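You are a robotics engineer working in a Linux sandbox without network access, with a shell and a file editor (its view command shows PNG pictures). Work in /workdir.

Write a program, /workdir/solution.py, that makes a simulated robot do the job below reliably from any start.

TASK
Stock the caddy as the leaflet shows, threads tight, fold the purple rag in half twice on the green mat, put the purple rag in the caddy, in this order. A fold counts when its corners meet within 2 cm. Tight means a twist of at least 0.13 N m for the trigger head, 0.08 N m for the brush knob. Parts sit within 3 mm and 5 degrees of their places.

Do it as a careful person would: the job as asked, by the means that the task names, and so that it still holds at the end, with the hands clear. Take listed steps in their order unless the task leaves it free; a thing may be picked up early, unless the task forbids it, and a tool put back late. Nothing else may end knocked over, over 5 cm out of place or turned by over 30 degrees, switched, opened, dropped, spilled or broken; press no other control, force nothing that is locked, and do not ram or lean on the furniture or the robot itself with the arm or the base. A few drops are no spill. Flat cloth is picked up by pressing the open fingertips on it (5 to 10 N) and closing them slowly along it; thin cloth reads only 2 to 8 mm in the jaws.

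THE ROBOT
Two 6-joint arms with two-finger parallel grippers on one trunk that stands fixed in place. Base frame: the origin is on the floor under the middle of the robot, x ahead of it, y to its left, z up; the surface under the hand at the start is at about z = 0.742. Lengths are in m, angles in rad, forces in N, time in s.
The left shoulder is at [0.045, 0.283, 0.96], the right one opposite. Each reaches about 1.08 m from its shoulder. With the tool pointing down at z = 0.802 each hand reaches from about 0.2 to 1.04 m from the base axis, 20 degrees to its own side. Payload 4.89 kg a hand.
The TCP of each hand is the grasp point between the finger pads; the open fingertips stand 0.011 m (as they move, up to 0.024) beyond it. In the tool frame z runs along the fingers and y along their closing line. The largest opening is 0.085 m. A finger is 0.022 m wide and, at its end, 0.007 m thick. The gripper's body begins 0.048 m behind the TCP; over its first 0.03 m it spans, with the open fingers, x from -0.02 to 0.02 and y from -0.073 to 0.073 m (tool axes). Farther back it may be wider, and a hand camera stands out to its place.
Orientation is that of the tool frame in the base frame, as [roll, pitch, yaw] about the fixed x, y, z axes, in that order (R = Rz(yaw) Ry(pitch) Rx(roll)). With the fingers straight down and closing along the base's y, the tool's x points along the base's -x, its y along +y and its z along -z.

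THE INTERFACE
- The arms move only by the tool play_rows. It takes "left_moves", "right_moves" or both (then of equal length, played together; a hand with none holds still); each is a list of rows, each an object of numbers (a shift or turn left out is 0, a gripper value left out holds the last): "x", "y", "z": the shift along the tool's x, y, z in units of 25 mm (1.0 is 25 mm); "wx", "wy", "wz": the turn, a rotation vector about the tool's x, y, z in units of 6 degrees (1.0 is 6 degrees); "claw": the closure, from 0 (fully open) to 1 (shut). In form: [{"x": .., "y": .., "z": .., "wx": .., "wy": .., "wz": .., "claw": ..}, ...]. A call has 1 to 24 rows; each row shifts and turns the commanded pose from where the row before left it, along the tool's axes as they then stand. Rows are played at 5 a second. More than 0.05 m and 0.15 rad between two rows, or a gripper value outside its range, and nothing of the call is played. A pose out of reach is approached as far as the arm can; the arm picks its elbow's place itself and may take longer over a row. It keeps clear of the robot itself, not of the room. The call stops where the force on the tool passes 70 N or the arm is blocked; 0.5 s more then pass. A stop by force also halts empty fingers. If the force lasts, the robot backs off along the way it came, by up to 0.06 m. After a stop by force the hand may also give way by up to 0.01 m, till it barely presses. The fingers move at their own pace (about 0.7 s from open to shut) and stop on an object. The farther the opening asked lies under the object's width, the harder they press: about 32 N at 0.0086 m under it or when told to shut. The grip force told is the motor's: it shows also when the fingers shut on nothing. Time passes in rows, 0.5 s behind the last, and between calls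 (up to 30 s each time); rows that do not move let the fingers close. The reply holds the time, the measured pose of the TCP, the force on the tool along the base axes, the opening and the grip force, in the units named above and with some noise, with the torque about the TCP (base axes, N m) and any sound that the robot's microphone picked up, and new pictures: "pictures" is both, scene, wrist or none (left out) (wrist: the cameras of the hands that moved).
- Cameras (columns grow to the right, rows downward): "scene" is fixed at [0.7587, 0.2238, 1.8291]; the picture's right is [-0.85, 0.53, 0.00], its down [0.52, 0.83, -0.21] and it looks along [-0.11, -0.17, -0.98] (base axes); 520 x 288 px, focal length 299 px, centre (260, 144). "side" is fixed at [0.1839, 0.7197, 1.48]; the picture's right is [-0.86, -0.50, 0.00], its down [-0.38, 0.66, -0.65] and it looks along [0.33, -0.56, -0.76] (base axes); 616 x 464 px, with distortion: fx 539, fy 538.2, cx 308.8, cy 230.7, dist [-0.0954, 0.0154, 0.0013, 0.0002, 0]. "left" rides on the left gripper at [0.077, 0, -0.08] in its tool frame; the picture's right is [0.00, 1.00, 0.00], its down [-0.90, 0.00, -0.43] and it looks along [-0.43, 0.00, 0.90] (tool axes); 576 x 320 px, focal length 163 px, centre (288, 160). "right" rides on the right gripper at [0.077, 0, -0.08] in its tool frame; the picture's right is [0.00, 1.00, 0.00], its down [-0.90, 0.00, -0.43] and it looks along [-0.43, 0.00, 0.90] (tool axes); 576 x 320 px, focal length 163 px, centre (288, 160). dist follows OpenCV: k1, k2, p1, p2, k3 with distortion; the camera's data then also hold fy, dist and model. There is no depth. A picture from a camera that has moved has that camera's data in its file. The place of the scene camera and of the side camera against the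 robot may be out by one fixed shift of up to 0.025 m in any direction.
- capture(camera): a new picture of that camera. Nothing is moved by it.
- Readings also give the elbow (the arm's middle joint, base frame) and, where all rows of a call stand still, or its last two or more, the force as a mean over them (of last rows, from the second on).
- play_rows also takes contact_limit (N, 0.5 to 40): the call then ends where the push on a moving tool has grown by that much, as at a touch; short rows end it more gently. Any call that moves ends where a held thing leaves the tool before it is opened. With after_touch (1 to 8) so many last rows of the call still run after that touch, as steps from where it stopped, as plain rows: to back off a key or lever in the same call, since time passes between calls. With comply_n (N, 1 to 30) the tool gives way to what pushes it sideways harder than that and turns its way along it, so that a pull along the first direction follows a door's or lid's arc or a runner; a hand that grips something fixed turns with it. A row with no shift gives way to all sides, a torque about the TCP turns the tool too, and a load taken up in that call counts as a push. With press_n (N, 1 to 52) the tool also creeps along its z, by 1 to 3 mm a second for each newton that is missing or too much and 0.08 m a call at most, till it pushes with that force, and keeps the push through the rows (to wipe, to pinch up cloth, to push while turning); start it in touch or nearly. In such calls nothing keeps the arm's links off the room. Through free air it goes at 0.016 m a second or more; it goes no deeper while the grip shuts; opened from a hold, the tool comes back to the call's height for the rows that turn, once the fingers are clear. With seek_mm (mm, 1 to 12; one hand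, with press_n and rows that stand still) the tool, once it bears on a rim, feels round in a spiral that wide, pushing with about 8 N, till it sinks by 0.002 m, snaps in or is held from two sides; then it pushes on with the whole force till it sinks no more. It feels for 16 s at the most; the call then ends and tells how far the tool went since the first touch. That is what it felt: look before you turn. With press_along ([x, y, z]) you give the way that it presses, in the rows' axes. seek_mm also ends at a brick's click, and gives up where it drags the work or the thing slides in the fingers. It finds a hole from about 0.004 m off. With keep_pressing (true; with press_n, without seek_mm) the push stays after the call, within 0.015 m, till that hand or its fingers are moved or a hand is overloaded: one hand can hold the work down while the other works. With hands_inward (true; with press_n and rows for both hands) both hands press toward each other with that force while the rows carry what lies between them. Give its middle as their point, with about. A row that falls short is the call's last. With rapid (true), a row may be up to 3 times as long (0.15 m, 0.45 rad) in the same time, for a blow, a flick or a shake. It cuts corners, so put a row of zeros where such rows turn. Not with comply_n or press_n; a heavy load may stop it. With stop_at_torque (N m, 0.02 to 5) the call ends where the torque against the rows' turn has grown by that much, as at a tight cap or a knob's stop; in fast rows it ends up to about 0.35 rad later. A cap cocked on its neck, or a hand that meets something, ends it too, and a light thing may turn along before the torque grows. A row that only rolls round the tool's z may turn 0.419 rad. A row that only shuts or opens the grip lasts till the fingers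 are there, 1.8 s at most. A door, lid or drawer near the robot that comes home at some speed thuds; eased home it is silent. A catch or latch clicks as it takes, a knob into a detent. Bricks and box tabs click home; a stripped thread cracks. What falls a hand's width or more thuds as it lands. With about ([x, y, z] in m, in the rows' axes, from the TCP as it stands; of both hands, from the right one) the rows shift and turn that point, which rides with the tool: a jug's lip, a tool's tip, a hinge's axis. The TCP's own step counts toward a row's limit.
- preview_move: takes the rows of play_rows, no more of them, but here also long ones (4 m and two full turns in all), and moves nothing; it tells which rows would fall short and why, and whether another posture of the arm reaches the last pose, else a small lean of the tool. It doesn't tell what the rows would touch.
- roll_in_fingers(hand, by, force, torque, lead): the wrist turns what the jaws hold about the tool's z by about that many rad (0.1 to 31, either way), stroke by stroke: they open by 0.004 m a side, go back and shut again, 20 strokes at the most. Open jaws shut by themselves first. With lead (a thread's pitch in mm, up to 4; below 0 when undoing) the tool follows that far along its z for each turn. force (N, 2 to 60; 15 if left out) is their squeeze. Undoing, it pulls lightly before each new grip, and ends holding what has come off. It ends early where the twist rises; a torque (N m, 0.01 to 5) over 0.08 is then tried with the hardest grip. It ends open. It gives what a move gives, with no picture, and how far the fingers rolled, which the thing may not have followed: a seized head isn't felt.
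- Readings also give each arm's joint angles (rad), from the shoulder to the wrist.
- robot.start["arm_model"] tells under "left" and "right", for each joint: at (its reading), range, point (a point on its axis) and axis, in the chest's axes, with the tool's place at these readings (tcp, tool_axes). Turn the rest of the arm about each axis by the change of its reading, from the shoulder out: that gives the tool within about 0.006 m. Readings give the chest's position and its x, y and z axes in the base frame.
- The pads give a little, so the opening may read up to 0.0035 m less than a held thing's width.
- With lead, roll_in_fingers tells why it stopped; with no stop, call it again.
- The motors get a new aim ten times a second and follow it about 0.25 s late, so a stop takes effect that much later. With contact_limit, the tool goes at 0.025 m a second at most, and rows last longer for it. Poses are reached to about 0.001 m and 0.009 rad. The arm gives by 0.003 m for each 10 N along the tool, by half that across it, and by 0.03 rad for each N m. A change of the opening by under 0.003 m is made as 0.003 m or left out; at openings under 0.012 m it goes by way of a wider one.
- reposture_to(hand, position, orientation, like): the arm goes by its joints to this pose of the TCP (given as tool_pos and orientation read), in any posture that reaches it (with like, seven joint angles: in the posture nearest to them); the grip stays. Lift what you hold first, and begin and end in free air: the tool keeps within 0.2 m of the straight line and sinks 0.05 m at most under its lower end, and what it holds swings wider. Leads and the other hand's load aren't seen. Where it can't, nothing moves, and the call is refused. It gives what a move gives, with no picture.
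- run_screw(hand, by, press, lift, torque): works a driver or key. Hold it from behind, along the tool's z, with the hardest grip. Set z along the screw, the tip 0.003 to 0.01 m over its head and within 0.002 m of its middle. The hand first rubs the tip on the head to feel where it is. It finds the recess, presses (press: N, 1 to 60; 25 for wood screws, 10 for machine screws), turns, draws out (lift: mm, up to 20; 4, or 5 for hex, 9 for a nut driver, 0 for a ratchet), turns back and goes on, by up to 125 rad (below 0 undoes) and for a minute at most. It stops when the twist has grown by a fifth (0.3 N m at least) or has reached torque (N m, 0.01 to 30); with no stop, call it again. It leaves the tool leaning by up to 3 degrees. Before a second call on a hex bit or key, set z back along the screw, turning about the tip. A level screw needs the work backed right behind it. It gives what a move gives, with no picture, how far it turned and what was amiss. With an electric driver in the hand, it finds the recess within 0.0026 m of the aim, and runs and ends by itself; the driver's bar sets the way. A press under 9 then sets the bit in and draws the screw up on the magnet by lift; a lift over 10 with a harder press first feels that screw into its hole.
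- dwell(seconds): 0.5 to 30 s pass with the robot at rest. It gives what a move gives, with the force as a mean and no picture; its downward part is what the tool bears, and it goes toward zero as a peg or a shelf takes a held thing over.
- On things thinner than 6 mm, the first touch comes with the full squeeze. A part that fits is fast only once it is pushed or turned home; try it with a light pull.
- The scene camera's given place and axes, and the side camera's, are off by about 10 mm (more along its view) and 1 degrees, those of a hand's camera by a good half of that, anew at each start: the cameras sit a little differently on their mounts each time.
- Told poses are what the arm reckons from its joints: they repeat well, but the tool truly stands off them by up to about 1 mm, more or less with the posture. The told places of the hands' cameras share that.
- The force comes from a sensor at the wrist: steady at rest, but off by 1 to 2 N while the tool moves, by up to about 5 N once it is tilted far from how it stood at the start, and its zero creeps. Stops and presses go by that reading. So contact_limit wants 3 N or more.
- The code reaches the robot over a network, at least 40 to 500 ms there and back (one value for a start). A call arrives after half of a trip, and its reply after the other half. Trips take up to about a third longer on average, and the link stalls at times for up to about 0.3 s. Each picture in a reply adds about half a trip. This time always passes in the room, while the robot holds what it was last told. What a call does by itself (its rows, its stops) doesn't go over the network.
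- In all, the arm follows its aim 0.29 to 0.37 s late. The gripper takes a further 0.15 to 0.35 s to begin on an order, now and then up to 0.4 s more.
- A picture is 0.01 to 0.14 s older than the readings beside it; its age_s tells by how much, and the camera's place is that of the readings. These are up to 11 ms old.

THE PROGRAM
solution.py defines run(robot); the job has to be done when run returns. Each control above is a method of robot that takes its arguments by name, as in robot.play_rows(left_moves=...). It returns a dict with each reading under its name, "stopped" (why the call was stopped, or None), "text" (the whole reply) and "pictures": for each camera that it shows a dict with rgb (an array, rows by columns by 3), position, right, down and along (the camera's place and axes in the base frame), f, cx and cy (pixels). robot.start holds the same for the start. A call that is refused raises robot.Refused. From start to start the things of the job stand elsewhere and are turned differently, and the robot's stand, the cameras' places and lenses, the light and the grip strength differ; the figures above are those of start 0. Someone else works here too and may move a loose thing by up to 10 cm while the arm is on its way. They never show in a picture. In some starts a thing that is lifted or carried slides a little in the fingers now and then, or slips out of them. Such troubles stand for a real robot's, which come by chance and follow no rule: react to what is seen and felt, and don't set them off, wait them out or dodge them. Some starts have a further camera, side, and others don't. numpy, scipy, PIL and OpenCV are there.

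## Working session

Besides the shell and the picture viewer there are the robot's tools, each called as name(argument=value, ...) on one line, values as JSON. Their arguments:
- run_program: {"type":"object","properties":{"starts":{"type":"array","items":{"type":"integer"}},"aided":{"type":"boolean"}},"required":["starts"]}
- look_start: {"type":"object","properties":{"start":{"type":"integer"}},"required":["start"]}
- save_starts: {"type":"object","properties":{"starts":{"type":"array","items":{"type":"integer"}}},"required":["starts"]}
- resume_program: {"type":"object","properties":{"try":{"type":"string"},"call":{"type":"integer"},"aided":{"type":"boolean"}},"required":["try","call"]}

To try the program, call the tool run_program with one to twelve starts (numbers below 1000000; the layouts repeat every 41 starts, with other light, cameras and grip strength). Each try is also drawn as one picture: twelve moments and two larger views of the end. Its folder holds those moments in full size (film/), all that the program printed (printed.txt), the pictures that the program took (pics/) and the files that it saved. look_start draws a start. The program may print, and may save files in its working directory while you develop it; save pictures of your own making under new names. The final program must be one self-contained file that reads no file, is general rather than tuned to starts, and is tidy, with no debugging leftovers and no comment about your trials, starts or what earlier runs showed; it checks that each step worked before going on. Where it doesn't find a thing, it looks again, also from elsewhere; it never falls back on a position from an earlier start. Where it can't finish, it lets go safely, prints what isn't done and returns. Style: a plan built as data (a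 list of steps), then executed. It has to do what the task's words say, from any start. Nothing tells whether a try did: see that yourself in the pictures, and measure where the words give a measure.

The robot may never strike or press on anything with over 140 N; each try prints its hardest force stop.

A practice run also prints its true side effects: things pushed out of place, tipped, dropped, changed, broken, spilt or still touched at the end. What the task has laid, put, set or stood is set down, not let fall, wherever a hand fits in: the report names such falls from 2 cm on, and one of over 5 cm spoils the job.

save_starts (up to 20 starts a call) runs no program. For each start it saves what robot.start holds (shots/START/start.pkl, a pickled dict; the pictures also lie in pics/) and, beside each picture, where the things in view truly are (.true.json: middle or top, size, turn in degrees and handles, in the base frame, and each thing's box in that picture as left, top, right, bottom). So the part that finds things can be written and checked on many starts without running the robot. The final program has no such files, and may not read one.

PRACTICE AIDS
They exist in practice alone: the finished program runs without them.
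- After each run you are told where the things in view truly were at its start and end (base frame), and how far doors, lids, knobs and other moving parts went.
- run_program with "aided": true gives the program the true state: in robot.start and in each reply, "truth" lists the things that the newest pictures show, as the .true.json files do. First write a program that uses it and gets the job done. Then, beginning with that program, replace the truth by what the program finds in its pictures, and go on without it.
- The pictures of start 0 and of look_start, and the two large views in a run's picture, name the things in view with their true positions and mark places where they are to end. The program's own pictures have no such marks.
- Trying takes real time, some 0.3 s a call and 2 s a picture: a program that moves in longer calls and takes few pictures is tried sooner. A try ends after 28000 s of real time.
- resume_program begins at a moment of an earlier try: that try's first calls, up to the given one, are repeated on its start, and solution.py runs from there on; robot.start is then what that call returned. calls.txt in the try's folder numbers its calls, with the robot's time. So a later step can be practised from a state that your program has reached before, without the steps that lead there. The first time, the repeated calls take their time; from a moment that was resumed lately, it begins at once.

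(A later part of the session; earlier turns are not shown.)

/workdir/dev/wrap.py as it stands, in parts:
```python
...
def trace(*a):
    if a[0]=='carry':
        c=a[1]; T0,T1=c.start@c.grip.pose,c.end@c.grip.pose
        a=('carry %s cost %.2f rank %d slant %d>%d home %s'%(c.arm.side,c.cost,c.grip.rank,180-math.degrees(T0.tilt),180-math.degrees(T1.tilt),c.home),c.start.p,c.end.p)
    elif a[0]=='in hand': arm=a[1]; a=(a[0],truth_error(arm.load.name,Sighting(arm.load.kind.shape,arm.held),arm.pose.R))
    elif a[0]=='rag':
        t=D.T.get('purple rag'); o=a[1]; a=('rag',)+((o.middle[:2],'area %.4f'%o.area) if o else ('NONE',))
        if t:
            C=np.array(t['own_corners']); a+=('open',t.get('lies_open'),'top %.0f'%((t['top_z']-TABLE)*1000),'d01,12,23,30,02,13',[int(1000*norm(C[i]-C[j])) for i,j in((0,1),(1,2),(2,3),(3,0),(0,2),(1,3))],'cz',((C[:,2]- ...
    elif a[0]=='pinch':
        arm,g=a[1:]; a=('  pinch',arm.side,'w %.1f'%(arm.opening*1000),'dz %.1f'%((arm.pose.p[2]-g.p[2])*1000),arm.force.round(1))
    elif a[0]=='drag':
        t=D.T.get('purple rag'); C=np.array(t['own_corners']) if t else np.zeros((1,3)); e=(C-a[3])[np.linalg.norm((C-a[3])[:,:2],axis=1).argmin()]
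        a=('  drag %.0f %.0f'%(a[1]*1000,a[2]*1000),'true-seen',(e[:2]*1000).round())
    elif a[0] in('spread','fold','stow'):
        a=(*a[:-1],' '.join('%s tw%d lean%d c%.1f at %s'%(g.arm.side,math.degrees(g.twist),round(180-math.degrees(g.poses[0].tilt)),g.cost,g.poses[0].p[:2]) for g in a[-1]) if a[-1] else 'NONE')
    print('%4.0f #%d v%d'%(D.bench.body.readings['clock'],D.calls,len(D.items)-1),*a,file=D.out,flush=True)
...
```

```bash
cd /workdir; export OMP_NUM_THREADS=1 OPENBLAS_NUM_THREADS=1; cat tools/t49.py; python tools/t48.py 31 | head -40; cat tools/t48.py
```

```text
# what the outline says of a fold, against the true offsets
import re,glob,sys,pickle,numpy as np,os
rows=[]
for f in sorted(glob.glob('runs/0%s_*/dev.txt'%sys.argv[1])):
    if not os.path.exists(f.replace('dev.txt','log.pkl')): continue
    L=open(f).read().split('\n'); step=''; I=None; t1=None
    for i,l in enumerate(L):
        if '=====' in l: step=l.split('=====')[1]
        m=re.search(r' v(\d+) fold \[(.*?)\] (.*)',l)
        if not m or 'NONE' in l: continue
        n=1 if 'first' in step else 2; nxt=[j for j in range(i+1,min(len(L),i+9)) if ' rag [' in L[j] or 'TROUBLE' in L[j]]
        if not nxt or 'TROUBLE' in L[nxt[0]] or 'measures' not in L[nxt[0]+1]: continue
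        I=I or pickle.load(open(f.replace('dev.txt','log.pkl'),'rb'))['items']
        A,B=(np.array(I[int(v)]['truth']['purple rag']['own_corners'])*1000 for v in (m[1],re.search(r' v(\d+)',L[nxt[0]])[1]))
        sp,sz=([float(x) for x in g.split()] for g in re.findall(r'\[(.*?)\]',L[nxt[0]+1])); ex=np.array(sp)-np.repeat(sz,2)
        t=np.array([float(x) for x in m[2].split()]); o=np.argsort(A@t)
        if n==1:
            t1=t; moved=list(o[:2]); s=np.cross([0,0,1],t); mv=sorted(o[:2],key=lambda j:-A[j]@s); st=sorted(o[2:],key=lambda j:-A[j]@s)
            r=[(B[a]-B[b])@t for a,b in zip(mv,st)]+[(B[a]-B[b])@s for a,b in zip(mv,st)]; key=max(np.hypot(r[0],r[2]),np.hypot(r[1],r[3]))
        else:
            s=t1-t*(t1@t); s/=np.linalg.norm(s); s0,s1=sorted(o[2:],key=lambda j:j in moved); m0,m1=sorted(o[:2],key=lambda j:j in moved)
            r=[(B[a]-B[s0])@u for u in (t,s) for a in (s1,m1,m0)]; key=np.linalg.norm((B[:,None]-B[None])[...,:2],axis=2).max()
        rows.append((n,key,f[6:8]+'_'+f[14:17],' '.join('%4d'%round(x) for x in r),'| ex',' '.join('%3d'%x for x in ex),'| L',*map(int,sz)))
for r in sorted(rows):
    if str(r[0]) in sys.argv[2]: print(r[0],'%3d'%r[1],*r[2:])
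V26 31_328 w 8.8 dz 0.2     -2  -2 -12 /   2   2   8 = 14  ->     3   5  -5 /   0  -1   3 = 10
S  31_328 w 12.5 dz 0.3     3   5  -5 /   0  -1   3 = 10  ->     7   9  -1 /   4   4   6 = 10
V35 31_328 w 12.5 dz 2.2    -6  -1 -17 /   1   2   6 = 17  ->     7  16   2 /   3   1  10 = 16
S  31_328 w 10.8 dz 0.3     7  16   2 /   3   1  10 = 16  ->     5  15   1 /  18  16  25 = 25
V35 31_340 w 9.5 dz 4.4     -3  -3 -14 /   6   9  -1 = 14  ->     5   0  -9 /   3  15   3 = 15
V26 31_340 w 8.8 dz 0.6      5   0  -9 /   3  15   3 = 15  ->     7   3  -6 /   3  15   6 = 15
S  31_340 w 9.5 dz 0.6      7   3  -6 /   3  15   6 = 15  ->     6  -1  -6 /   0  16   8 = 17
V26 31_341 w 6.8 dz 0.3     -2  -2 -14 /   0   3   9 = 16  ->     0  -6 -19 /   1   8  11 = 21
V30 31_341 w 8.7 dz 0.4      0  -6 -19 /   1   8  11 = 21  ->     4  -1 -12 /  -1   4   6 = 17
S  31_341 w 11.2 dz 0.5     4  -1 -12 /  -1   4   6 = 17  ->     4   0  -9 /  -1   6   7 = 14
V30 31_346 w 9.2 dz 0.1      0   2  -7 /   1   6  10 = 12  ->     0 -12 -19 /  -2  13  16 = 26
S  31_346 w 9.5 dz 0.2      0 -12 -19 /  -2  13  16 = 26  ->     5  -3  -7 /  -3   9  12 = 19
V26 31_346 w 7.9 dz 0.2     -3  14   4 /  -1   5   7 = 18  ->     0  12   2 /   2  18  24 = 24
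S  31_346 w 10.8 dz 0.0     0  12   2 /   2  18  24 = 24  ->     7  22  16 /   0  20  20 = 29
V26 31_347 w 8.7 dz 0.9     -3   1 -11 /   0   0   6 = 13  ->    -2   4  -7 /   2   2   7 = 12
V30 31_347 w 10.8 dz 0.9    -2   4  -7 /   2   2   7 = 12  ->    -2   1  -9 /   5   6  12 = 15
S  31_347 w 12.9 dz 0.7    -2   1  -9 /   5   6  12 = 15  ->    -2   4  -6 /   7   5  11 = 12
V26 31_348 w 8.4 dz 0.2     -1  -1 -15 / -11  -3   7 = 22  ->    -2  -5 -13 / -10   1  14 = 25
S  31_348 w 9.3 dz 0.0     -2  -5 -13 / -10   1  14 = 25  ->    -5  -5 -21 /  -3   4  26 = 33
V30 31_355 w 11.6 dz 0.5    -1   0 -12 /   2   5   0 = 12  ->    -2   3  -6 /   1   0  -1 =  9
S  31_355 w 14.8 dz 0.6    -2   3  -6 /   1   0  -1 =  9  ->     4  11  -1 /  -3  -4   0 = 12
V26 31_355 w 8.7 dz 0.4     -6  -4 -17 /   2   2   3 = 17  ->    -2  -7 -20 /  10  21  22 = 29
S  31_355 w 9.7 dz 0.3     -2  -7 -20 /  10  21  22 = 29  ->    12  11   0 /   4  15  14 = 18
V35 31_358 w 12.2 dz 4.8     1   4  -7 /   3  -2   4 = 12  ->     2   7  -4 /   5   5   8 = 11
S  31_358 w 11.9 dz -0.2    2   7  -4 /   5   5   8 = 11  ->    -1   8  -3 /  17  14  19 = 19
# corners before and after each stow, along the open edge's direction and along the front, against the bottom one
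import re,glob,sys,pickle,numpy as np,os
def frame(t,ids):
    C=np.array(t['own_corners'])*1000; m=np.array(t['centre'])*1000; d=(C.mean(0)-m)[:2]; d/=np.linalg.norm(d); return C[:,:2],d
for f in sorted(glob.glob('runs/0%s_*/dev.txt'%sys.argv[1])):
    if not os.path.exists(f.replace('dev.txt','log.pkl')): continue
    L=open(f).read().split('\n'); I=None; step=''; ids=None; last=None
    for i,l in enumerate(L):
        if '=====' in l: step=l.split('=====')[1]
        m=re.search(r' v(\d+) fold \[(.*?)\] (.*)',l)
        if m and 'NONE' not in l:
            I=I or pickle.load(open(f.replace('dev.txt','log.pkl'),'rb'))['items']
            A=np.array(I[int(m[1])]['truth']['purple rag']['own_corners']); t=np.array([float(x) for x in m[2].split()]); o=np.argsort(A@t)
            if 'first' in step: moved=list(o[:2]); t1=t
            else: ids=[*sorted(o[2:],key=lambda j:j in moved),*sorted(o[:2],key=lambda j:j not in moved)]; hand=np.sign(np.cross(t1,t)[2])
        v=re.search(r' v(\d+)',l)
        if ' rag [' in l: last=int(v[1])
        if ids is None: continue
        k=None
        if re.search(r' pinch ',l) and ('put the rag' in step or any('TRIAL' in x for x in L[i+1:i+14]) and not any(' fold [' in x or ' drag' in x or 'spread' in x for x in L[i-2:i+3])):
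            nx=[x for x in L[i+1:i+25] if ' rag [' in x]; tr=[x for x in L[i+1:i+25] if 'TRIAL' in x]
            if not nx: continue
            out=[]
            for w in (last,int(re.search(r' v(\d+)',nx[0])[1])):
                C,d=frame(I[w]['truth']['purple rag'],ids); a=hand*np.pi/4; R=np.array([[np.cos(a),-np.sin(a)],[np.sin(a),np.cos(a)]])
                e,fr=R@d,R.T@d; D=C[ids[1:]]-C[ids[0]]
                out.append('%4d%4d%4d /%4d%4d%4d =%3d'%(*(D@e).round(),*(D@fr).round(),np.linalg.norm(C[:,None]-C[None],axis=2).max()))
            print((tr[0].split('TRIAL ')[1].split()[0] if tr else 'S').ljust(2),f[6:8]+'_'+f[14:17],re.search(r'w \S+ dz \S+',l)[0].ljust(14),'  ->  '.join(out))
```

```bash
cd /workdir; grep -h "END real" runs/03[01]*/dev.txt | awk '{printf "%s/%s ", $1,$6}'; ls runs | awk -F_ '{print $1}' | uniq -c | tail -32 | awk '{printf "%s:%s ",$2,$1}'
```

```text
1710/3400 1742/3403 1851/3401 1715/3357 1487/2748 1182/1998 1610/3111 1738/3430 1593/2878 1886/3406 1720/2770 2696/3403 878/1669 1132/1227 962/1800 856/1800 875/1803 854/1805 831/1739 912/1807 910/1803 775/1811 874/1654 862/1806 004:1 005:1 006:1 007:4 008:1 009:1 010:2 011:1 012:1 013:1 014:1 015:12 016:3 017:3 018:4 019:1 020:1 021:1 022:1 023:1 024:3 025:12 026:12 027:12 028:12 029:12 030:12 031:12 
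```

```bash
cd /workdir; cat src/60_stock.py; cat src/90_main.py
```

```text
# ---------------------------------------------------------------- stocking the caddy

PICKS = 5
LAST_BIT = 1.0


@dataclass
class Thread:
    """A right-handed thread: its length, the turn in degrees that takes it home, and a twist at which it is surely tight."""
    length: float
    degrees: float
    twist: float


@dataclass
class Stock:
    """A step of the leaflet: a part, and where its foot ends in the caddy.

    Rims are the heights above that end at which it can land if it is off its line, the highest first.
    A sleeve goes over its seat and not into it.
    """
    kind: Kind
    foot: tuple
    rims: tuple
    sleeve: bool = False
    thread: Thread = None

    def __str__(self):
        return f"{'screw on' if self.thread else 'put in'} the {self.kind.name}"

    @property
    def place(self):
        return Pose(self.foot)

    @property
    def entry(self):
        return self.rims[0]

    def twists(self):
        """The turns about its axis with which the part may be set in, so that it ends as the leaflet shows."""
        return [Pose(R=yawed(math.radians(self.thread.degrees))) @ twist if self.thread else twist for twist in self.kind.alike()]

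    def is_lodged(self, bench):
        """Whether the part was last seen in its seat, or on its thread."""
        pose = (bench.things[caddy].pose @ self.place).inverse() @ bench.things[self.kind].pose
        return norm(pose.p[:2]) < 0.005 and pose.tilt < 0.12 and abs(pose.p[2]) < 0.004 + (self.thread.length if self.thread else 0.0)

    def do(self, bench):
        bench.examine(self.kind)
        if self.thread or not self.is_lodged(bench):
            self.fit_in(bench)
        place = Pose(self.foot, yawed((bench.things[caddy].pose.inverse() @ bench.things[self.kind].pose).yaw))
        if not bench.is_seated(self.kind, place):
            raise Trouble(f"the {self.kind.name} isn't at its place")
        bench.seated[self.kind] = place

    def fit_in(self, bench):
        """Take the part to its seat, by way of the table where it has to be stood up or handed on, and drive it home."""
        for _ in range(PICKS):
            carry, lodged = choose_carry(bench, self), self.is_lodged(bench)
            trace("carry", carry)  #D
            arm = carry.arm
            if take(bench, self.kind, carry):
                if carry.home:
                    break
                set_down(bench, arm, carry.end)
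            bench.examine(self.kind)
        else:
            raise Trouble(f"the {self.kind.name} doesn't come within reach of its place")
        if not lodged:
            insert(bench, arm, self, bring_over(bench, arm, self, carry.end))
        if self.thread:
            arm.load.origin = None
            tighten(bench, arm, self, carry.grip, lodged)
        let_go(bench, arm)

    def recover(self, bench):
        """Put down what is still held, and see afresh where everything is."""
        free_hands(bench)
        bench.things.setdefault(self.kind, Sighting(self.kind.shape, bench.things[caddy].pose @ self.place))
        bench.take_stock(bench.tour())


def take(bench, kind, carry):
    """Come up to a part, see that it is still there, and grip it."""
    arm, grip = carry.arm, carry.grip
    bench.body.park(bench.body.other(arm))
    arm.set_opening(grip.opening)
    goal, known = carry.start @ grip.pose, bench.things[kind].pose
    overlap = carry.start(kind.shape.vertices)[:, 2].max() - goal(gripper_shape(grip.opening).vertices)[:, 2].min()
    before = arm.kin.pulled_in(goal.shifted(goal.axis * (overlap + 0.012) / goal.axis[2]))
    arm.travel(before)
    if not bench.shows(arm.look(), kind):
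        if kind.gap(bench.examine(kind).pose, known) > 0.005:
            return False
        bench.body.park(bench.body.other(arm))
        arm.travel(before)
    asked = max(0.0, grip.width - kind.squeeze)
    least = max(grip.width - 0.005, asked + 0.0012)
    if arm.move(goal, step=0.005, contact_limit=6):
        arm.set_opening(asked)
    trace("take", (goal.local(arm.pose.p) * 1000).round(1), arm.opening, grip.width)  #D
    if not least < arm.opening < grip.width + 0.003:
        bench.misses.append(goal)
        arm.set_opening(grip.opening)
        arm.move(before, step=0.02)
        return False
    held = grip.pose.inverse().shifted(-goal.local(arm.pose.p) * [1, 0, 1])
    arm.load = Load(kind.name, least - 0.0005, kind, held, carry.start)
    del bench.things[kind]
    return True


def let_go(bench, arm):
    """Note where the part is, open a little, and draw the fingers back along themselves."""
    kind = arm.load.kind
    bench.things[kind], arm.load = Sighting(kind.shape, arm.held), None
    arm.set_opening(arm.opening + RELEASE + 0.002)
    arm.move(arm.kin.pulled_in(arm.pose.shifted(-0.04 * arm.pose.axis)), step=0.02)


def set_down(bench, arm, end):
    """Set the held part down at this pose, till it is felt to rest there."""
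    arm.travel(arm.holding(end.raised(0.018)))
    arm.move(arm.holding(end.raised(-0.008)), step=0.003, contact_limit=4)
    trace("set down at", round((arm.held.p[2] - end.p[2]) * 1000, 1))  #D
    let_go(bench, arm)


def free_hands(bench):
    """Put a held part back where it came from, or leave it on its thread; lay held cloth down."""
    for arm in bench.body.arms:
        if arm.load and arm.load.origin:
            set_down(bench, arm, arm.load.origin)
        elif arm.load and arm.load.kind:
            let_go(bench, arm)
        elif arm.load:
            drape(bench, arm)


def bring_over(bench, arm, step, end):
    """Bring the held part over its seat, and see that the caddy hasn't moved; gives the part's pose when home."""
    place = bench.things[caddy].pose.inverse() @ end
    for _ in range(3):
        end = bench.things[caddy].pose @ place
        if not arm.kin.reaches(arm.holding(end.raised(step.entry + 0.016))):
            break
        arm.travel(arm.holding(end.raised(step.entry + 0.016)))
        view = arm.look()
        trace("in hand", arm)  #D
        if not bench.caddy_moved(view.without_load()):
            return end
    raise Trouble("the caddy has been moved")


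def insert(bench, arm, step, end):
    """Lower the held part into its seat; where it lands on a rim, feel on which side, and try again a little off that."""
    thread = step.thread.length if step.thread else 0.0
    bottom, enough = end.p[2] + thread, min(step.rims[-1] - thread - 0.0015, 0.006)
    slow_at = np.array([thread, *step.rims]) + end.p[2]
    random, down = np.random.default_rng(len(bench.misses)), (-arm.pose.R[2]).tolist()
    arm.rest(3)
    free_force, free_moment = arm.force, arm.moment
    for _ in range(16):
        heights = [arm.held.p[2]]
        while heights[-1] > bottom - 0.004:
            heights.append(heights[-1] - (0.0018 if abs(slow_at - heights[-1]).min() < 0.006 else 0.0045))
        arm.play(arm.rows([arm.pose.raised(height - heights[0]) for height in heights[1:]]), contact_limit=4)
        trace("  peck left %.1f" % ((arm.held.p[2] - bottom) * 1000), "at", (end.local(arm.held.p) * 1000).round(1)[:2])  #D
        if arm.held.p[2] - bottom < enough:
            return
        arm.rest(8, press_n=6, press_along=down)
        force = arm.force - free_force
        moment = arm.moment - free_moment - np.cross(arm.held.p - arm.pose.p, force)
        trace("     press left %.1f" % ((arm.held.p[2] - bottom) * 1000), force.round(1), "rim", (np.cross(UP, moment) / max(force[2], 1) @ end.R * 1000).round(0)[:2], arm.opening)  #D
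        if force[2] > 2:
            aside = (0.0011 if step.sleeve else -0.0011) * unit(np.cross(UP, moment)) + 0.0004 * random.normal(size=3) * [1, 1, 0]
            arm.move(arm.pose.raised(0.004), arm.pose.raised(0.004).shifted(aside))
    bench.misses.append(arm.pose)
    if step.kind.closed_end:
        # It may be meeting its seat with the closed end.
        arm.load.pose, arm.load.origin = (pose @ end_for_end(step.kind.shape) for pose in (arm.load.pose, arm.load.origin))
    raise Trouble(f"the {step.kind.name} doesn't go into its place")


def screwing(arm, angles):
    """The rows that turn the held part clockwise about the vertical, through these angles from where it is."""
    return arm.rows([arm.pose.turned(yawed(-angle), arm.held.p) for angle in angles])


def holds_against(arm, twist):
    """Turn on by small steps, and tell whether the part comes to hold against this twist, or nearly so while the fingers slide."""
    most, row = 0.0, screwing(arm, [0.0125])
    for _ in range(14):
        arm.play(row)
        most = max(most, (arm.moment - np.cross(arm.held.p - arm.pose.p, arm.force))[2])
        if most >= twist:
            break
    trace("    firm", _, most)  #D
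    return most >= 0.78 * twist


def tighten(bench, arm, step, grip, begun):
    """Screw the held part down, stroke by stroke and slowly toward the end, till the twist tells that it is tight.

    Where that comes before the thread's whole turn, it has to come again at once with a new grip.
    """
    thread, room, begin, tool = step.thread, Room(bench, step.kind), arm.held, arm.pose
    home = (bench.things[caddy].pose @ step.place).p[2]
    whole, down = math.radians(thread.degrees), (-tool.R[2]).tolist()
    ahead, behind = (room.clear_arc(arm, (tool @ grip.pose.inverse()).at_height(home), grip, way) for way in (1, -1))
    stroke = math.pi if step.kind.symmetry else min(ahead + behind, 4.0)
    trace("arc", ahead, behind)  #D
    if not 0.4 < stroke <= ahead + behind:
        raise Trouble(f"there is no room to turn the {step.kind.name}")
    if step.kind.symmetry and not begun:
        # Let go for a moment, so that it settles square on its thread.
        take_anew(arm, [tool.raised(0.001)])
    angle, total, firm = 0.0, 0.0, False
    for _ in range(int((whole + 2 * math.pi) / stroke) + 7):
        before, angles = arm.pose, [0.0]
        while angles[-1] < ahead - angle:
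            angles.append(min(ahead - angle, angles[-1] + (0.04 if begun or total + angles[-1] > whole - LAST_BIT else 0.14)))
        ran = len(angles) < 2 or arm.play(screwing(arm, angles[1:]), press_n=4, press_along=down, stop_at_torque=0.6 * thread.twist)
        trace("  stroke", ran, "total %.0f" % math.degrees(total + (before.yaw - arm.pose.yaw + 0.5) % (2 * math.pi) - 0.5), "z %.1f" % ((arm.held.p[2] - TABLE) * 1000), arm.force, arm.moment, arm.opening)  #D
        firm, was_firm = (not ran or total > whole) and holds_against(arm, thread.twist), firm
        gone = (before.yaw - arm.pose.yaw + 0.5) % (2 * math.pi) - 0.5
        angle, total = angle + gone, total + gone
        if firm and (total > whole - 0.3 or was_firm and gone < 0.5):
            return
        if ran or firm:
            reached, angle = angle, angle - stroke * ran if step.kind.symmetry else ahead - stroke
            sunk = min(begin.p[2] - home, thread.length * total / whole)
            take_anew(arm, [tool.turned(yawed(-back), begin.p).raised(-sunk) for back in np.linspace(reached, angle, 5)[1:]])
    raise Trouble(f"the {step.kind.name} doesn't get tight")


def take_anew(arm, way):
    """Open, go back this way for a new stroke, and grip again; the fingers pass over a part that isn't round."""
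    load, part, arm.load = arm.load, arm.held, None
    lift = 0.03 if load.kind.symmetry and len(way) > 1 else 0.0
    arm.set_opening(arm.opening + RELEASE + 0.002)
    arm.move(*(pose.raised(lift) for pose in (arm.pose, *way)))
    if lift and not arm.move(way[-1], step=0.005, contact_limit=8):
        raise Trouble(f"the fingers didn't get round the {load.name}")
    arm.set_opening(0)
    load.pose, arm.load = Pose(load.pose.p, arm.pose.R.T @ part.R), load


# ---------------------------------------------------------------- the job

PLAN = [
    Survey(),
    Stock(bottle, (-0.066, 0.1012, 0.005), rims=(0.0375,)),
    Stock(tube, (-0.066, 0.1012, 0.013), rims=(0.12,)),
    Stock(trigger, (-0.066, 0.1012, 0.12), rims=(0.021, 0.013), sleeve=True, thread=Thread(length=0.0065, degrees=737, twist=0.22)),
    Stock(brush, (0.0048, 0.1012, 0.005), rims=(0.013,)),
    Stock(knob, (0.0048, 0.1012, 0.0385), rims=(0.0125,), sleeve=True, thread=Thread(length=0.0075, degrees=2160, twist=0.15)),
    Stock(handle, (0.07, 0.1012, 0.005), rims=(0.043,)),
    Stock(roll, (0.07, 0.1012, 0.085), rims=(0.0705,), sleeve=True),
    Stock(cover, (0.07, 0.1012, 0.0865), rims=(0.075,), sleeve=True),
    Spread(),
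    FIRST_FOLD,
    SECOND_FOLD,
    Stow(middle=(0, -0.042, 0.005), size=(0.194, 0.2), depth=0.03),
]
ATTEMPTS = 6
TIME_LIMIT = 3000


def carry_out(bench, plan):
    """Do the steps in order, trying each again after a trouble; gives those that are left undone."""
    at, troubled = 0, False
    while at < len(plan) and bench.troubles[str(plan[at])] < ATTEMPTS and bench.body.readings["clock"] < TIME_LIMIT:
        step = plan[at]
        trace("=====", step)  #D
        try:
            if troubled:
                step.recover(bench)
            step.do(bench)
            at, troubled = at + 1, False
        except Trouble as trouble:
            print(f"{step}: {trouble}")
            trace("TROUBLE", trouble)  #D
            bench.troubles[str(step)] += 1
            at, troubled = (at - 1, False) if isinstance(trouble, Undone) else (at, True)
    return plan[at:]


def run(robot):
    bench = Bench(Body(robot))
    dev_begin(bench)  #D
    left_over = carry_out(bench, PLAN)
    try:
        free_hands(bench)
        bench.body.park(*bench.body.arms)
    except Trouble as trouble:
        print(f"clear the hands: {trouble}")
    print("not done: " + "; ".join(map(str, left_over)) if left_over else "the job is done")
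```

```bash
cd /workdir; cat src/55_planner.py; cat src/42_kinds.py; cat src/35_models.py
```

```text
# ---------------------------------------------------------------- choosing grips

STEEPEST = math.radians(62)
RELEASE = 0.008


class Room:
    """The obstacles round a hand, as points; each is drawn down to the table, since the hand comes from above."""

    def __init__(self, bench, kind=None):
        points = np.vstack([thing.pose(thing.shape.surface) for thing in bench.others(kind)])
        points = np.vstack([points - UP * down for down in np.arange(0, 0.2, 0.012)])
        points = points[points[:, 2] > TABLE]
        self.known = points[np.unique(np.rint(points / [0.003, 0.003, 0.008]), axis=0, return_index=True)[1]]
        self.kind, self.clutter, self.mat, self.misses = kind, bench.clutter, bench.mat, bench.misses
        self.tree = cKDTree(np.vstack([self.known, self.clutter]))

    def admits(self, arm, tool, rise):
        """Whether the arm reaches this pose of the tool, and one so much higher, with its links clear of everything."""
        return (arm.kin.reaches(tool) and arm.kin.reaches(tool.raised(rise))
                and self.tree.query(arm.kin.limbs(tool), distance_upper_bound=0.1)[0].min() > LIMB_RADIUS)

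    def gaps(self, pose, opening):
        """How far each piece of the hand stays from the known things, and from the clutter."""
        hand = gripper_shape(opening)
        low, high = hand.vertices.min(0) - 0.025, hand.vertices.max(0) + 0.025
        for points in (self.known, self.clutter):
            local = pose.local(points)
            local = local[((local > low) & (local < high)).all(1)]
            yield np.array([solid.gap(local) for solid in hand.solids])

    def cost(self, arm, pose, grip, opening, rise):
        """How awkward a grip is with the thing at this pose, and the way up from there; infinite if it can't be had."""
        tool = pose @ grip.pose
        slant = math.pi - tool.tilt
        if slant > STEEPEST or tool(gripper_shape(grip.width).vertices)[:, 2].min() < TABLE + 1.5 * MM:
            return math.inf
        if not self.admits(arm, tool, rise):
            return math.inf
        known, clutter = self.gaps(tool, opening)
        if known.min() < MM:
            return math.inf
        cost = (1 / (1 + np.maximum(np.r_[known, clutter], 0) / 0.006) ** 2).sum() - 300 * np.minimum(clutter, 0).sum()
        cost += 2 * sum(norm(miss.p - tool.p) < 0.02 and miss.axis @ tool.axis > 0.98 for miss in self.misses)
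        for back in (0.03, 0.06) if slant > 0.3 else ():
            known, clutter = self.gaps(tool.shifted(-back * tool.axis), opening)
            cost += 200 * np.maximum(0.004 - np.r_[known, clutter], 0).max()
        # Near the end of its reach the arm can't rise straight.
        for lift in (0.07, 0.1, 0.13, 0.16, 0.19):
            above = arm.kin.pulled_in(tool.raised(lift))
            drawn = (above.p - tool.p) * [1, 1, 0]
            if norm(drawn) > 0.002:
                points = pose.raised(lift).shifted(drawn).local(self.known)
                if min(*next(self.gaps(above, opening)), *(solid.gap(points) for solid in self.kind.shape.solids)) < 0.003:
                    return math.inf
                cost += 10 * norm(drawn)
        return cost + 1.5 * slant ** 2 + 0.02 * arm.kin.solve(tool)[1] ** 2

    def easiest(self, arm, poses, grip, opening, rise=0.05):
        """Of these poses of the thing, the one at which the grip costs least: (cost, pose)."""
        return min(((self.cost(arm, pose, grip, opening, rise), pose) for pose in poses), key=lambda item: item[0])

    def clear_arc(self, arm, pose, grip, way):
        """How far the hand can turn the thing at this pose, clockwise (way 1) or back (way -1)."""
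        for angle in np.arange(0.1, 6, 0.1):
            tool = pose.turned(yawed(-way * angle), pose.p) @ grip.pose
            if not self.admits(arm, tool, 0.0) or min(map(min, self.gaps(tool, grip.width + RELEASE + 0.002))) < 0.004:
                break
        return angle - 0.1

    def free_spots(self, arms, count=3):
        """Places on the mat, within these arms' reach, that lie farthest from everything."""
        spots = self.mat(plan_grid(np.arange(-0.12, 0.15, 0.02), np.arange(-0.38, 0.39, 0.02), 0.0)).reshape(-1, 3)
        spots = np.array([spot for spot in spots if all(arm.kin.solve(Pose(spot + UP * 0.2, fingers_down()))[0] > 0.02 for arm in arms)])
        free = cKDTree(self.tree.data[:, :2]).query(spots[:, :2])[0]
        chosen = []
        for spot in spots[np.argsort(-free)]:
            if all(norm(spot - other) > 0.06 for other in chosen):
                chosen.append(spot)
        return [Pose(spot).at_height(TABLE) for spot in chosen[:count]]


@dataclass
class Carry:
    """A way to move a thing: by which arm and grip, from which pose to which, and whether that is its seat."""
    cost: float
    arm: Arm
    grip: Grip
    start: Pose
    end: Pose
    home: bool


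def levelled(kind, pose):
    """The same pose of a round thing, turned about its axis so that its y lies level."""
    if kind.symmetry or pose.tilt < 0.05:
        return pose
    y = unit(np.cross(UP, pose.axis))
    return Pose(pose.p, np.c_[np.cross(y, pose.axis), y, pose.axis])


def resting(kind, spot, R):
    """The thing with this orientation on a spot of the table, turned every way about the vertical."""
    shape = kind.shape
    pose = Pose(spot.p - R @ shape.middle, R).at_height(TABLE - (shape.vertices @ R[2]).min())
    return [pose.turned(yawed(yaw), spot.p) for yaw in np.radians(np.arange(0, 360, 20))]


def choose_carry(bench, seat):
    """The best way to take a part to its seat or, failing that, to a place and pose from which it can get there."""
    kind, room = seat.kind, Room(bench, seat.kind)
    starts = [levelled(kind, bench.things[kind].pose) @ twist for twist in kind.alike()]
    picks = []
    for arm, grip in itertools.product(bench.body.arms, kind.grips):
        cost, start = room.easiest(arm, starts, grip, grip.opening)
        picks += [(cost + 0.3 * grip.rank, arm, grip, start)] if cost < math.inf else []
    picks.sort(key=lambda pick: pick[0])
    home = bench.things[caddy].pose @ seat.place

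    def seated(arm, grip, start):
        if seat.thread and (grip.rank or grip.pose.axis[2] > (-0.999 if kind.symmetry else -0.85)):
            return []
        return starts if seat.is_lodged(bench) else [home @ twist for twist in seat.twists()]

    @functools.cache
    def spots(arm):
        return room.free_spots({arm, bench.body.nearest(home.p)})

    def standing(arm, grip, start):
        return [pose for spot in spots(arm) for pose in resting(kind, spot, np.eye(3))] if kind is not tube else []

    def lying(arm, grip, start):
        up = min((sign * np.cross(UP, grip.pose.R[:, 1]) for sign in (-1, 1)), key=lambda up: up @ grip.pose.axis)
        R = start.R if abs(start.axis[2]) < 0.3 else np.array([UP, np.cross(up, UP), up])
        poses = [pose for spot in spots(arm) for pose in resting(kind, spot, R)]
        return [pose for pose in poses if can_stand_up(*np.r_[pose.p, turn_vector(pose.R)].round(4))]

    @functools.cache
    def can_stand_up(*place):
        """Whether a hand has an easy grip on the part, lying so, by which it can also hold it upright."""
        poses = [levelled(kind, Pose(place[:3], turn(place[3:]))) @ twist for twist in kind.alike(2)]
        return any(room.easiest(arm, poses, grip, grip.opening)[0] < 3.5
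                   for grip in kind.grips if math.pi - grip.pose.tilt < STEEPEST for arm in bench.body.arms)

    for ends in (seated,) if seat.is_lodged(bench) else (seated, standing, lying):
        best = None
        for cost, arm, grip, start in picks:
            if best and cost > best.cost or cost > picks[0][0] + 3:
                break
            poses = ends(arm, grip, start)
            if poses:
                more, end = room.easiest(arm, poses, grip, grip.width + RELEASE, seat.entry + 0.02 if ends is seated else 0.05)
                if ends is seated and seat.thread and more < math.inf:
                    stroke = sum(room.clear_arc(arm, end, grip, way) for way in (1, -1))
                    more += 4 / stroke if stroke > (math.pi if kind.symmetry else 0.6) else math.inf
                if cost + more < (best.cost if best else math.inf):
                    best = Carry(cost + more, arm, grip, start, end, ends is seated)
        if best:
            return best
    raise Trouble(f"no hand can get at the {kind.name}")


# ---------------------------------------------------------------- kinds of things

def likeness_table():
    """How far a pixel of one colour (column) speaks for a surface of another (row)."""
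    table = np.eye(len(COLOURS))
    for surface, pixel, worth in (("grey", "grey", 0.5), ("green", "mat", 0.3), ("amber", "wood", 0.4), ("wood", "amber", 0.5),
                                  ("orange", "amber", 0.4), ("grey", "amber", 0.4), ("grey", "beige", 0.2)):
        table[COLOURS.index(surface), COLOURS.index(pixel)] = worth
    return table


LIKENESS = likeness_table()


def end_for_end(shape):
    return Pose(UP * shape.height, turn([math.pi, 0, 0]))


def half_turn(shape):
    return Pose(2 * shape.middle * [1, 1, 0], yawed(math.pi))


@dataclass
class Hold:
    """Where the pads may close on a thing, in mm: the height on its axis and its width there.

    The fingertips pass the axis by beyond, and leave a gap on each side on the way in.
    Facings are turns about the axis, in degrees; at 0 the jaws close along the thing's y.
    """
    height: float
    width: float
    beyond: float
    gap: float = 10
    facings: tuple = (0,)


@dataclass(eq=False)
class Grip:
    """A pose of the tool in a thing's frame, with the thing's width there and the opening for the way in."""
    pose: Pose
    width: float
    opening: float
    rank: int


@dataclass(eq=False)
class Kind:
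    """A thing of the job: its shape, the colours that give it away, and how it may be held.

    Symmetry counts the turns about its axis that leave it alike (0: round). Twins are poses that are
    easily taken for its own. A flat thing always lies as it should. Holds are listed best first.
    Its ends may look alike even though one of them is closed. The jaws are told to close by squeeze under its width.
    """
    name: str
    shape: Shape
    telling: tuple
    symmetry: int = 0
    holds: tuple = ()
    twins: tuple = ()
    flat: bool = False
    ends_alike: bool = False
    closed_end: bool = False
    squeeze: float = FULL_OPENING

    def __post_init__(self):
        shape, random = self.shape, np.random.default_rng(0)
        bare = shape.depth(shape.skin + 0.5 * MM * shape.skin_normals) > 0
        each = 60 // len(shape.solids)
        self.probes = np.concatenate([random.permutation(np.flatnonzero(bare & (shape.skin_owner == i)))[:each]
                                      for i in range(len(shape.solids))])
        looks = np.array([colour_table(*solid.colours) for solid in shape.solids])[shape.skin_owner[self.probes]]
        self.looks = np.clip(looks @ LIKENESS, 0, 1)

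    def grips(self):
        """All the grips that its holds allow, with the fingers slanting to its axis by steps of 15 degrees."""
        grips = []
        for rank, hold in enumerate(self.holds):
            width, opening = hold.width * MM, min(FULL_OPENING, (hold.width + 2 * hold.gap) * MM)
            for facing, slant in itertools.product(np.radians(hold.facings), np.radians(np.arange(-150, 151, 15))):
                R = yawed(facing) @ turn([0, slant, 0]) @ fingers_down()
                pose = Pose(UP * hold.height * MM + R[:, 2] * (hold.beyond * MM - finger_reach(width)), R)
                points = np.vstack([pose.local(self.shape.surface) + UP * back for back in (0, 0.015, 0.03)])
                if gripper_shape(opening).depth(points).min() > MM:
                    grips.append(Grip(pose, width, opening, rank))
        return grips

    def alike(self, steps=24):
        """The turns about its axis that change nothing."""
        count = self.symmetry or steps
        return [Pose(R=yawed(2 * math.pi * i / count)) for i in range(count)]

    def gap(self, a, b):
        """About how far its parts lie apart between two poses."""
        ends = np.array([[0, 0, 0], [0, 0, self.shape.height]])
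        spin = abs(wrap((a.inverse() @ b).yaw, 2 * math.pi / self.symmetry)) if self.symmetry else 0
        return max(np.linalg.norm(a(ends) - b(ends), axis=1).max(), spin * self.shape.radius / 2)


green_mat = Kind("green mat", MAT, ("mat",), 2, flat=True)
caddy = Kind("caddy", CADDY, ("blue",), 1, twins=(half_turn(CADDY),), flat=True)
rack = Kind("rack", RACK, ("wood",), 1, twins=(half_turn(RACK),), flat=True)
bottle = Kind("bottle", BOTTLE, ("green",), 4, (Hold(78, 48.4, 12), Hold(40, 48.4, 12)))
tube = Kind("dip tube", TUBE, ("white",), 0, (Hold(124.5, 24.8, 3),), (end_for_end(TUBE),))
trigger = Kind("trigger head", TRIGGER, ("green", "white"), 1,
               (Hold(55, 18, 8, facings=(0, 180)), Hold(16, 33.8, 6, 4, range(0, 360, 10))))
brush = Kind("brush", BRUSH, ("wood",), 2, (Hold(20, 69, 0, 8), Hold(17, 69, -8, 8), Hold(24, 35.2, 6, facings=(90,))),
             (end_for_end(BRUSH),))
knob = Kind("brush knob", KNOB, ("red",), 0, (Hold(17, 27.7, 7, 8), Hold(12.6, 27.7, 5, 8)), ends_alike=True, closed_end=True)
handle = Kind("roller handle", HANDLE, ("orange",), 0, (Hold(136, 23.6, 11), Hold(108, 23.6, 11), Hold(20, 20.8, 10)), (end_for_end(HANDLE),))
roll = Kind("lint roll", ROLL, ("white", "amber", "wood"), 0, (Hold(62, 39.1, 12), Hold(38, 39.1, 10)), ends_alike=True, squeeze=0.005)
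cover = Kind("roll cover", COVER, ("amber",), 0, (Hold(62, 46.1, 12), Hold(38, 46.1, 10)), ends_alike=True, closed_end=True, squeeze=0.0045)
PARTS = (bottle, handle, cover, brush, knob, tube, trigger, roll)

# ---------------------------------------------------------------- the things of the job (sizes in mm)

MAT = Shape(block(400, 900, -2, 0, colours=("mat",), spacing=12))
BLUE = {"colours": ("blue",), "spacing": 4}
CADDY = Shape(
    block(194.3, 200.3, 0, 5, (0, -42), **BLUE), block(200.5, 85, 0, 5, (0, 103), **BLUE),
    *(block(3.6, 207.5, 0, 28, (x, -42), **BLUE) for x in (-98.95, 98.95)),
    *(block(201.5, 3.6, 0, 28, (0, y), **BLUE) for y in (-143.95, 59.95)),
    block(57.7, 57.7, 5, 42.5, (-66, 101.2), wall=3.6, **BLUE), block(44, 78, 5, 18, (4.8, 101.2), wall=3.4, **BLUE),
    rod(30.2, 5, 48, (70, 101.2), bore=22.1, **BLUE))


GREEN, ORANGE, WOOD = ({"colours": (name,)} for name in ("green", "orange", "wood"))
GREY = {"colours": ("white", "grey")}
BOTTLE = Shape(
    Solid(rounded_square(48.4, 9, 0), rounded_square(48.4, 9, 91), ring(14, 114, 16), creases=False, **GREEN),
    rod(25.6, 114, 128, bore=18.8, **GREEN))
TUBE = Shape(rod(6.4, 0, 120, **GREY), rod(24.8, 120, 128, **GREY))
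BRUSH = Shape(block(34.5, 68.5, 0, 17, colours=("dark", "wood")), block(35.2, 69, 17, 33.2, creases=False, **WOOD),
              rod(5, 33.2, 46, **GREY))
KNOB = Shape(rod(27.7, 0, 25.2, colours=("red",)))
HANDLE = Shape(rod(20.8, 0, 76, **ORANGE), rod(40.3, 76, 80, **ORANGE), rod(23.6, 80, 150.5, **ORANGE))
ROLL = Shape(rod(39.1, 0.3, 75.9, **GREY), rod(26.8, -0.3, 76.5, colours=("amber", "wood")))
COVER = Shape(rod(46.1, 0, 76.3, colours=("amber", "orange")))
RACK = Shape(block(280, 48, 0, 8, spacing=6, **WOOD), rod(21, 8, 63, (-100, 0), **WOOD), rod(21, 8, 16, **WOOD),
             rod(32, 8, 40, (110, 0), bore=22, **WOOD))
TUBE_HOLDER = Pose([-0.1, 0, 0.008])
TRIGGER = Shape(
    rod(33.8, 0, 25, **GREY), rod(20.1, 25, 47.5, **GREY),
    slab([(15.3, 47), (-12, 46), (-45.3, 51), (-45.3, 62.8), (-20, 65.5), (15.3, 63)], 16.8, creases=False, **GREY),
    slab([(-45.3, 51), (-55, 51), (-55, 61.3), (-45.3, 61.3)], 11.2, creases=False, **GREEN),
    slab([(-34.5, 47), (-26, 47), (-37.8, 13.3), (-41.4, 14.3)], 10.2, creases=False, **GREEN))
```

```bash
cd /workdir; export OMP_NUM_THREADS=1 OPENBLAS_NUM_THREADS=1; python tools/t48.py 30; python tools/t48.py 29; grep -h -A3 " stow " runs/030*/dev.txt | grep " rag \[" | sed 's/  */ /g; s/d01,12,23,30,02,13//' | cut -c1-130; sed -n '/^class Stow/,$p' bak/src_030/70_cloth.py
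```

```text
S  30_305 w 11.2 dz 5.9    -2   8  -5 /  17  14  -4 = 21  ->    -1   5 -11 /  16  13   1 = 19
S  30_320 w 10.9 dz 5.3     2  17   3 /  15  17   9 = 24  ->    26  37  19 /  17  18  13 = 41
E  29_173 w 9.5 dz 3.4      0   3  -8 / -10  -2   3 = 15  ->     8  12   6 /   4   7  15 = 16
A  29_173 w 11.2 dz 9.6     8  12   6 /   4   7  15 = 16  ->    90  92  91 / -21 -13  -3 = 92
B  29_207 w 11.5 dz 8.1    -4  -4 -15 /  -7  -2   0 = 15  ->    -4  -8 -21 /  -4   1  14 = 25
C  29_207 w 9.5 dz 0.2     -4  -8 -21 /  -4   1  14 = 25  ->    -1  -2 -13 /  -6  -1   7 = 18
D  29_207 w 12.5 dz 2.2    -1  -2 -13 /  -6  -1   7 = 18  ->     3   2 -12 / -10  -6   6 = 21
E  29_207 w 12.5 dz 4.5     3   0 -14 / -11  -5   8 = 25  ->    -1  -3 -21 /  -9  -7  11 = 27
AR 29_221 w 8.1 dz 8.2      2   1  -7 / -13  -2   1 = 17  ->   134 132 131 / -35 -21 -17 =138
BR 29_246 w 16.7 dz 7.0    -8   3 -15 /   1   2  -1 = 18  ->    -1   9  -7 /   4   3   2 = 15
E  29_253 w 9.7 dz 4.5     -1   1  -9 / -12  -7   2 = 16  ->    14  14   6 /   2   6  14 = 15
A  29_253 w 13.0 dz 9.7    14  14   6 /   2   6  14 = 15  ->    15  16  11 /   2   8  13 = 18
BR 29_253 w 13.3 dz 8.4    16  17  11 /   3  10  14 = 19  ->    29  30  27 /   8  11  19 = 32
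C  29_256 w 9.6 dz 0.2      0   7  -2 /   1  -1   2 =  9  ->     4   2  -6 /  -1   7   8 = 13
D  29_256 w 13.5 dz 2.5     4   2  -6 /  -1   7   8 = 13  ->     3   1  -8 /  -1  11  11 = 17
E  29_256 w 12.0 dz 3.2     4   2 -10 /  -1  11  14 = 20  ->     2   1 -13 /   4  12  20 = 24
A  29_256 w 11.7 dz 6.1     2   1 -13 /   4  12  20 = 24  ->    -2   0 -17 /   6  18  28 = 32
B  29_261 w 14.0 dz 8.1     1  -1 -12 / -19 -12  -5 = 19  ->     1   0  -8 / -18 -15  -4 = 18
C  29_261 w 10.8 dz 4.0     2  -1  -9 / -18 -16  -3 = 18  ->    -5 -18 -23 /  -3   6  19 = 30
D  29_273 w 10.7 dz 7.6    -5   1  -5 /   2   4   7 =  8  ->   165 176 174 /   7   7   6 =176
class Stow(RagStep):
    """Carry the folded rag by all its open edges, and lay it in the tray, which has this middle and size in the caddy."""
    middle: tuple
    size: tuple

    def __str__(self):
        return "put the rag in the caddy"

    def ways(self, bench, rag, turned):
        """The ways to take the rag up, and to lay it down with its open edges facing this direction."""
        front, edge = (rag.axis(toward) for toward, _ in bench.folds)
        start = rag.corner(edge, front) - 0.03 * front - 0.026 * edge
        taking = [tips(start - back * edge + height * UP, -front, UP + lean * edge) for back, height, lean in ((0, 0, 0), (0.03, 0.1, 0.21), (0.06, 0.19, 0.21))]
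        spin = swing(edge, turned) if edge @ turned > -0.99 else yawed(bearing(turned) - bearing(edge))
        end = bench.things[caddy].pose(self.middle) + 0.033 * turned + 0.043 * spin @ front
        laying_in = [Pose(end - back * turned + height * UP, spin @ taking[-1].R) for back, height in ((0.11, 0.19), (0.11, 0.125), (0.07, 0.09), (0, 0.016))]
        return taking, laying_in

    def choose(self, bench, rag):
        room, rated = ClothRoom(bench), []
        for arm, quarter in itertools.product(bench.body.arms, range(4)):
            turned = heading(bench.things[caddy].pose.yaw + quarter * math.pi / 2)
            taking, laying_in = self.ways(bench, rag, turned)
            for twist in HALF_TURNS:
                gestures = room.gestures(arm, taking, 0.063, [twist], 4) + room.gestures(arm, laying_in, 0.05, [twist])
                if len(gestures) == 2:
                    rolls = [arm.kin.solve(gesture.poses[0])[1] for gesture in gestures]
                    gap = min(next(room.gaps(pose, 0.05))[2:].min() for pose in gestures[1].poses)
                    rated.append((awkwardness(gestures) + 0.05 * abs(rolls[1] - rolls[0]) - 20 * gap + 0.5 * (quarter == 3), gestures))
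        if not rated:
            raise Undone("no hand can carry the rag from there to the caddy")
        return min(rated, key=lambda item: item[0])[1]

    def holds_rag(self, bench):
        """Look into the caddy, and tell whether the rag lies folded in its tray."""
        views = bench.see_caddy(bench.things[caddy].pose(self.middle))
        rag = rag_outline(bench, views, self.middle[2] + 3 * LAYER)
        bench.rag = rag or bench.rag
        trace("rag", rag)  #D
        inside = rag and (abs(bench.things[caddy].pose.local(rag.points) - self.middle)[:, :2] < np.array(self.size) / 2 + 0.006).all()
        return bool(inside) and rag.measures(AHEAD, [RAG_SIDES.mean() / 2] * 2, 0.03, (0.04, 0.04), 0.85)

    def do(self, bench):
        if self.holds_rag(bench):
            return
        body, rag = bench.body, look_at_rag(bench, 4)
        if not lies_folded(bench, rag, 2, slack=0.005):
            raise Undone("the rag no longer lies folded")
        taking, laying_in = self.choose(bench, rag)
        trace("stow", [taking, laying_in])  #D
        arm, known = taking.arm, bench.things[caddy].pose
        pinch(body, [taking], 0.063, force=12, least=0.004)
        perform(body, [taking], 1)
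        arm.load.hang = 0.15
        arm.travel(arm.kin.pulled_in(arm.aloft(laying_in.poses[0])))
        if bench.caddy_moved(arm.look()):
            moved = bench.things[caddy].pose @ known.inverse()
            laying_in.poses = [arm.kin.pulled_in(moved @ pose) for pose in laying_in.poses]
            arm.travel(arm.kin.pulled_in(arm.aloft(laying_in.poses[0])))
        perform(body, [laying_in])
        release(body, [arm], 0.05)
        if not self.holds_rag(bench):
            raise Trouble("the rag doesn't lie folded in the caddy")
        spin = yawed(laying_in.poses[-1].yaw - taking.poses[-1].yaw)
        pat(bench, *(bench.rag.axis(spin @ toward) for toward, _ in bench.folds))
```

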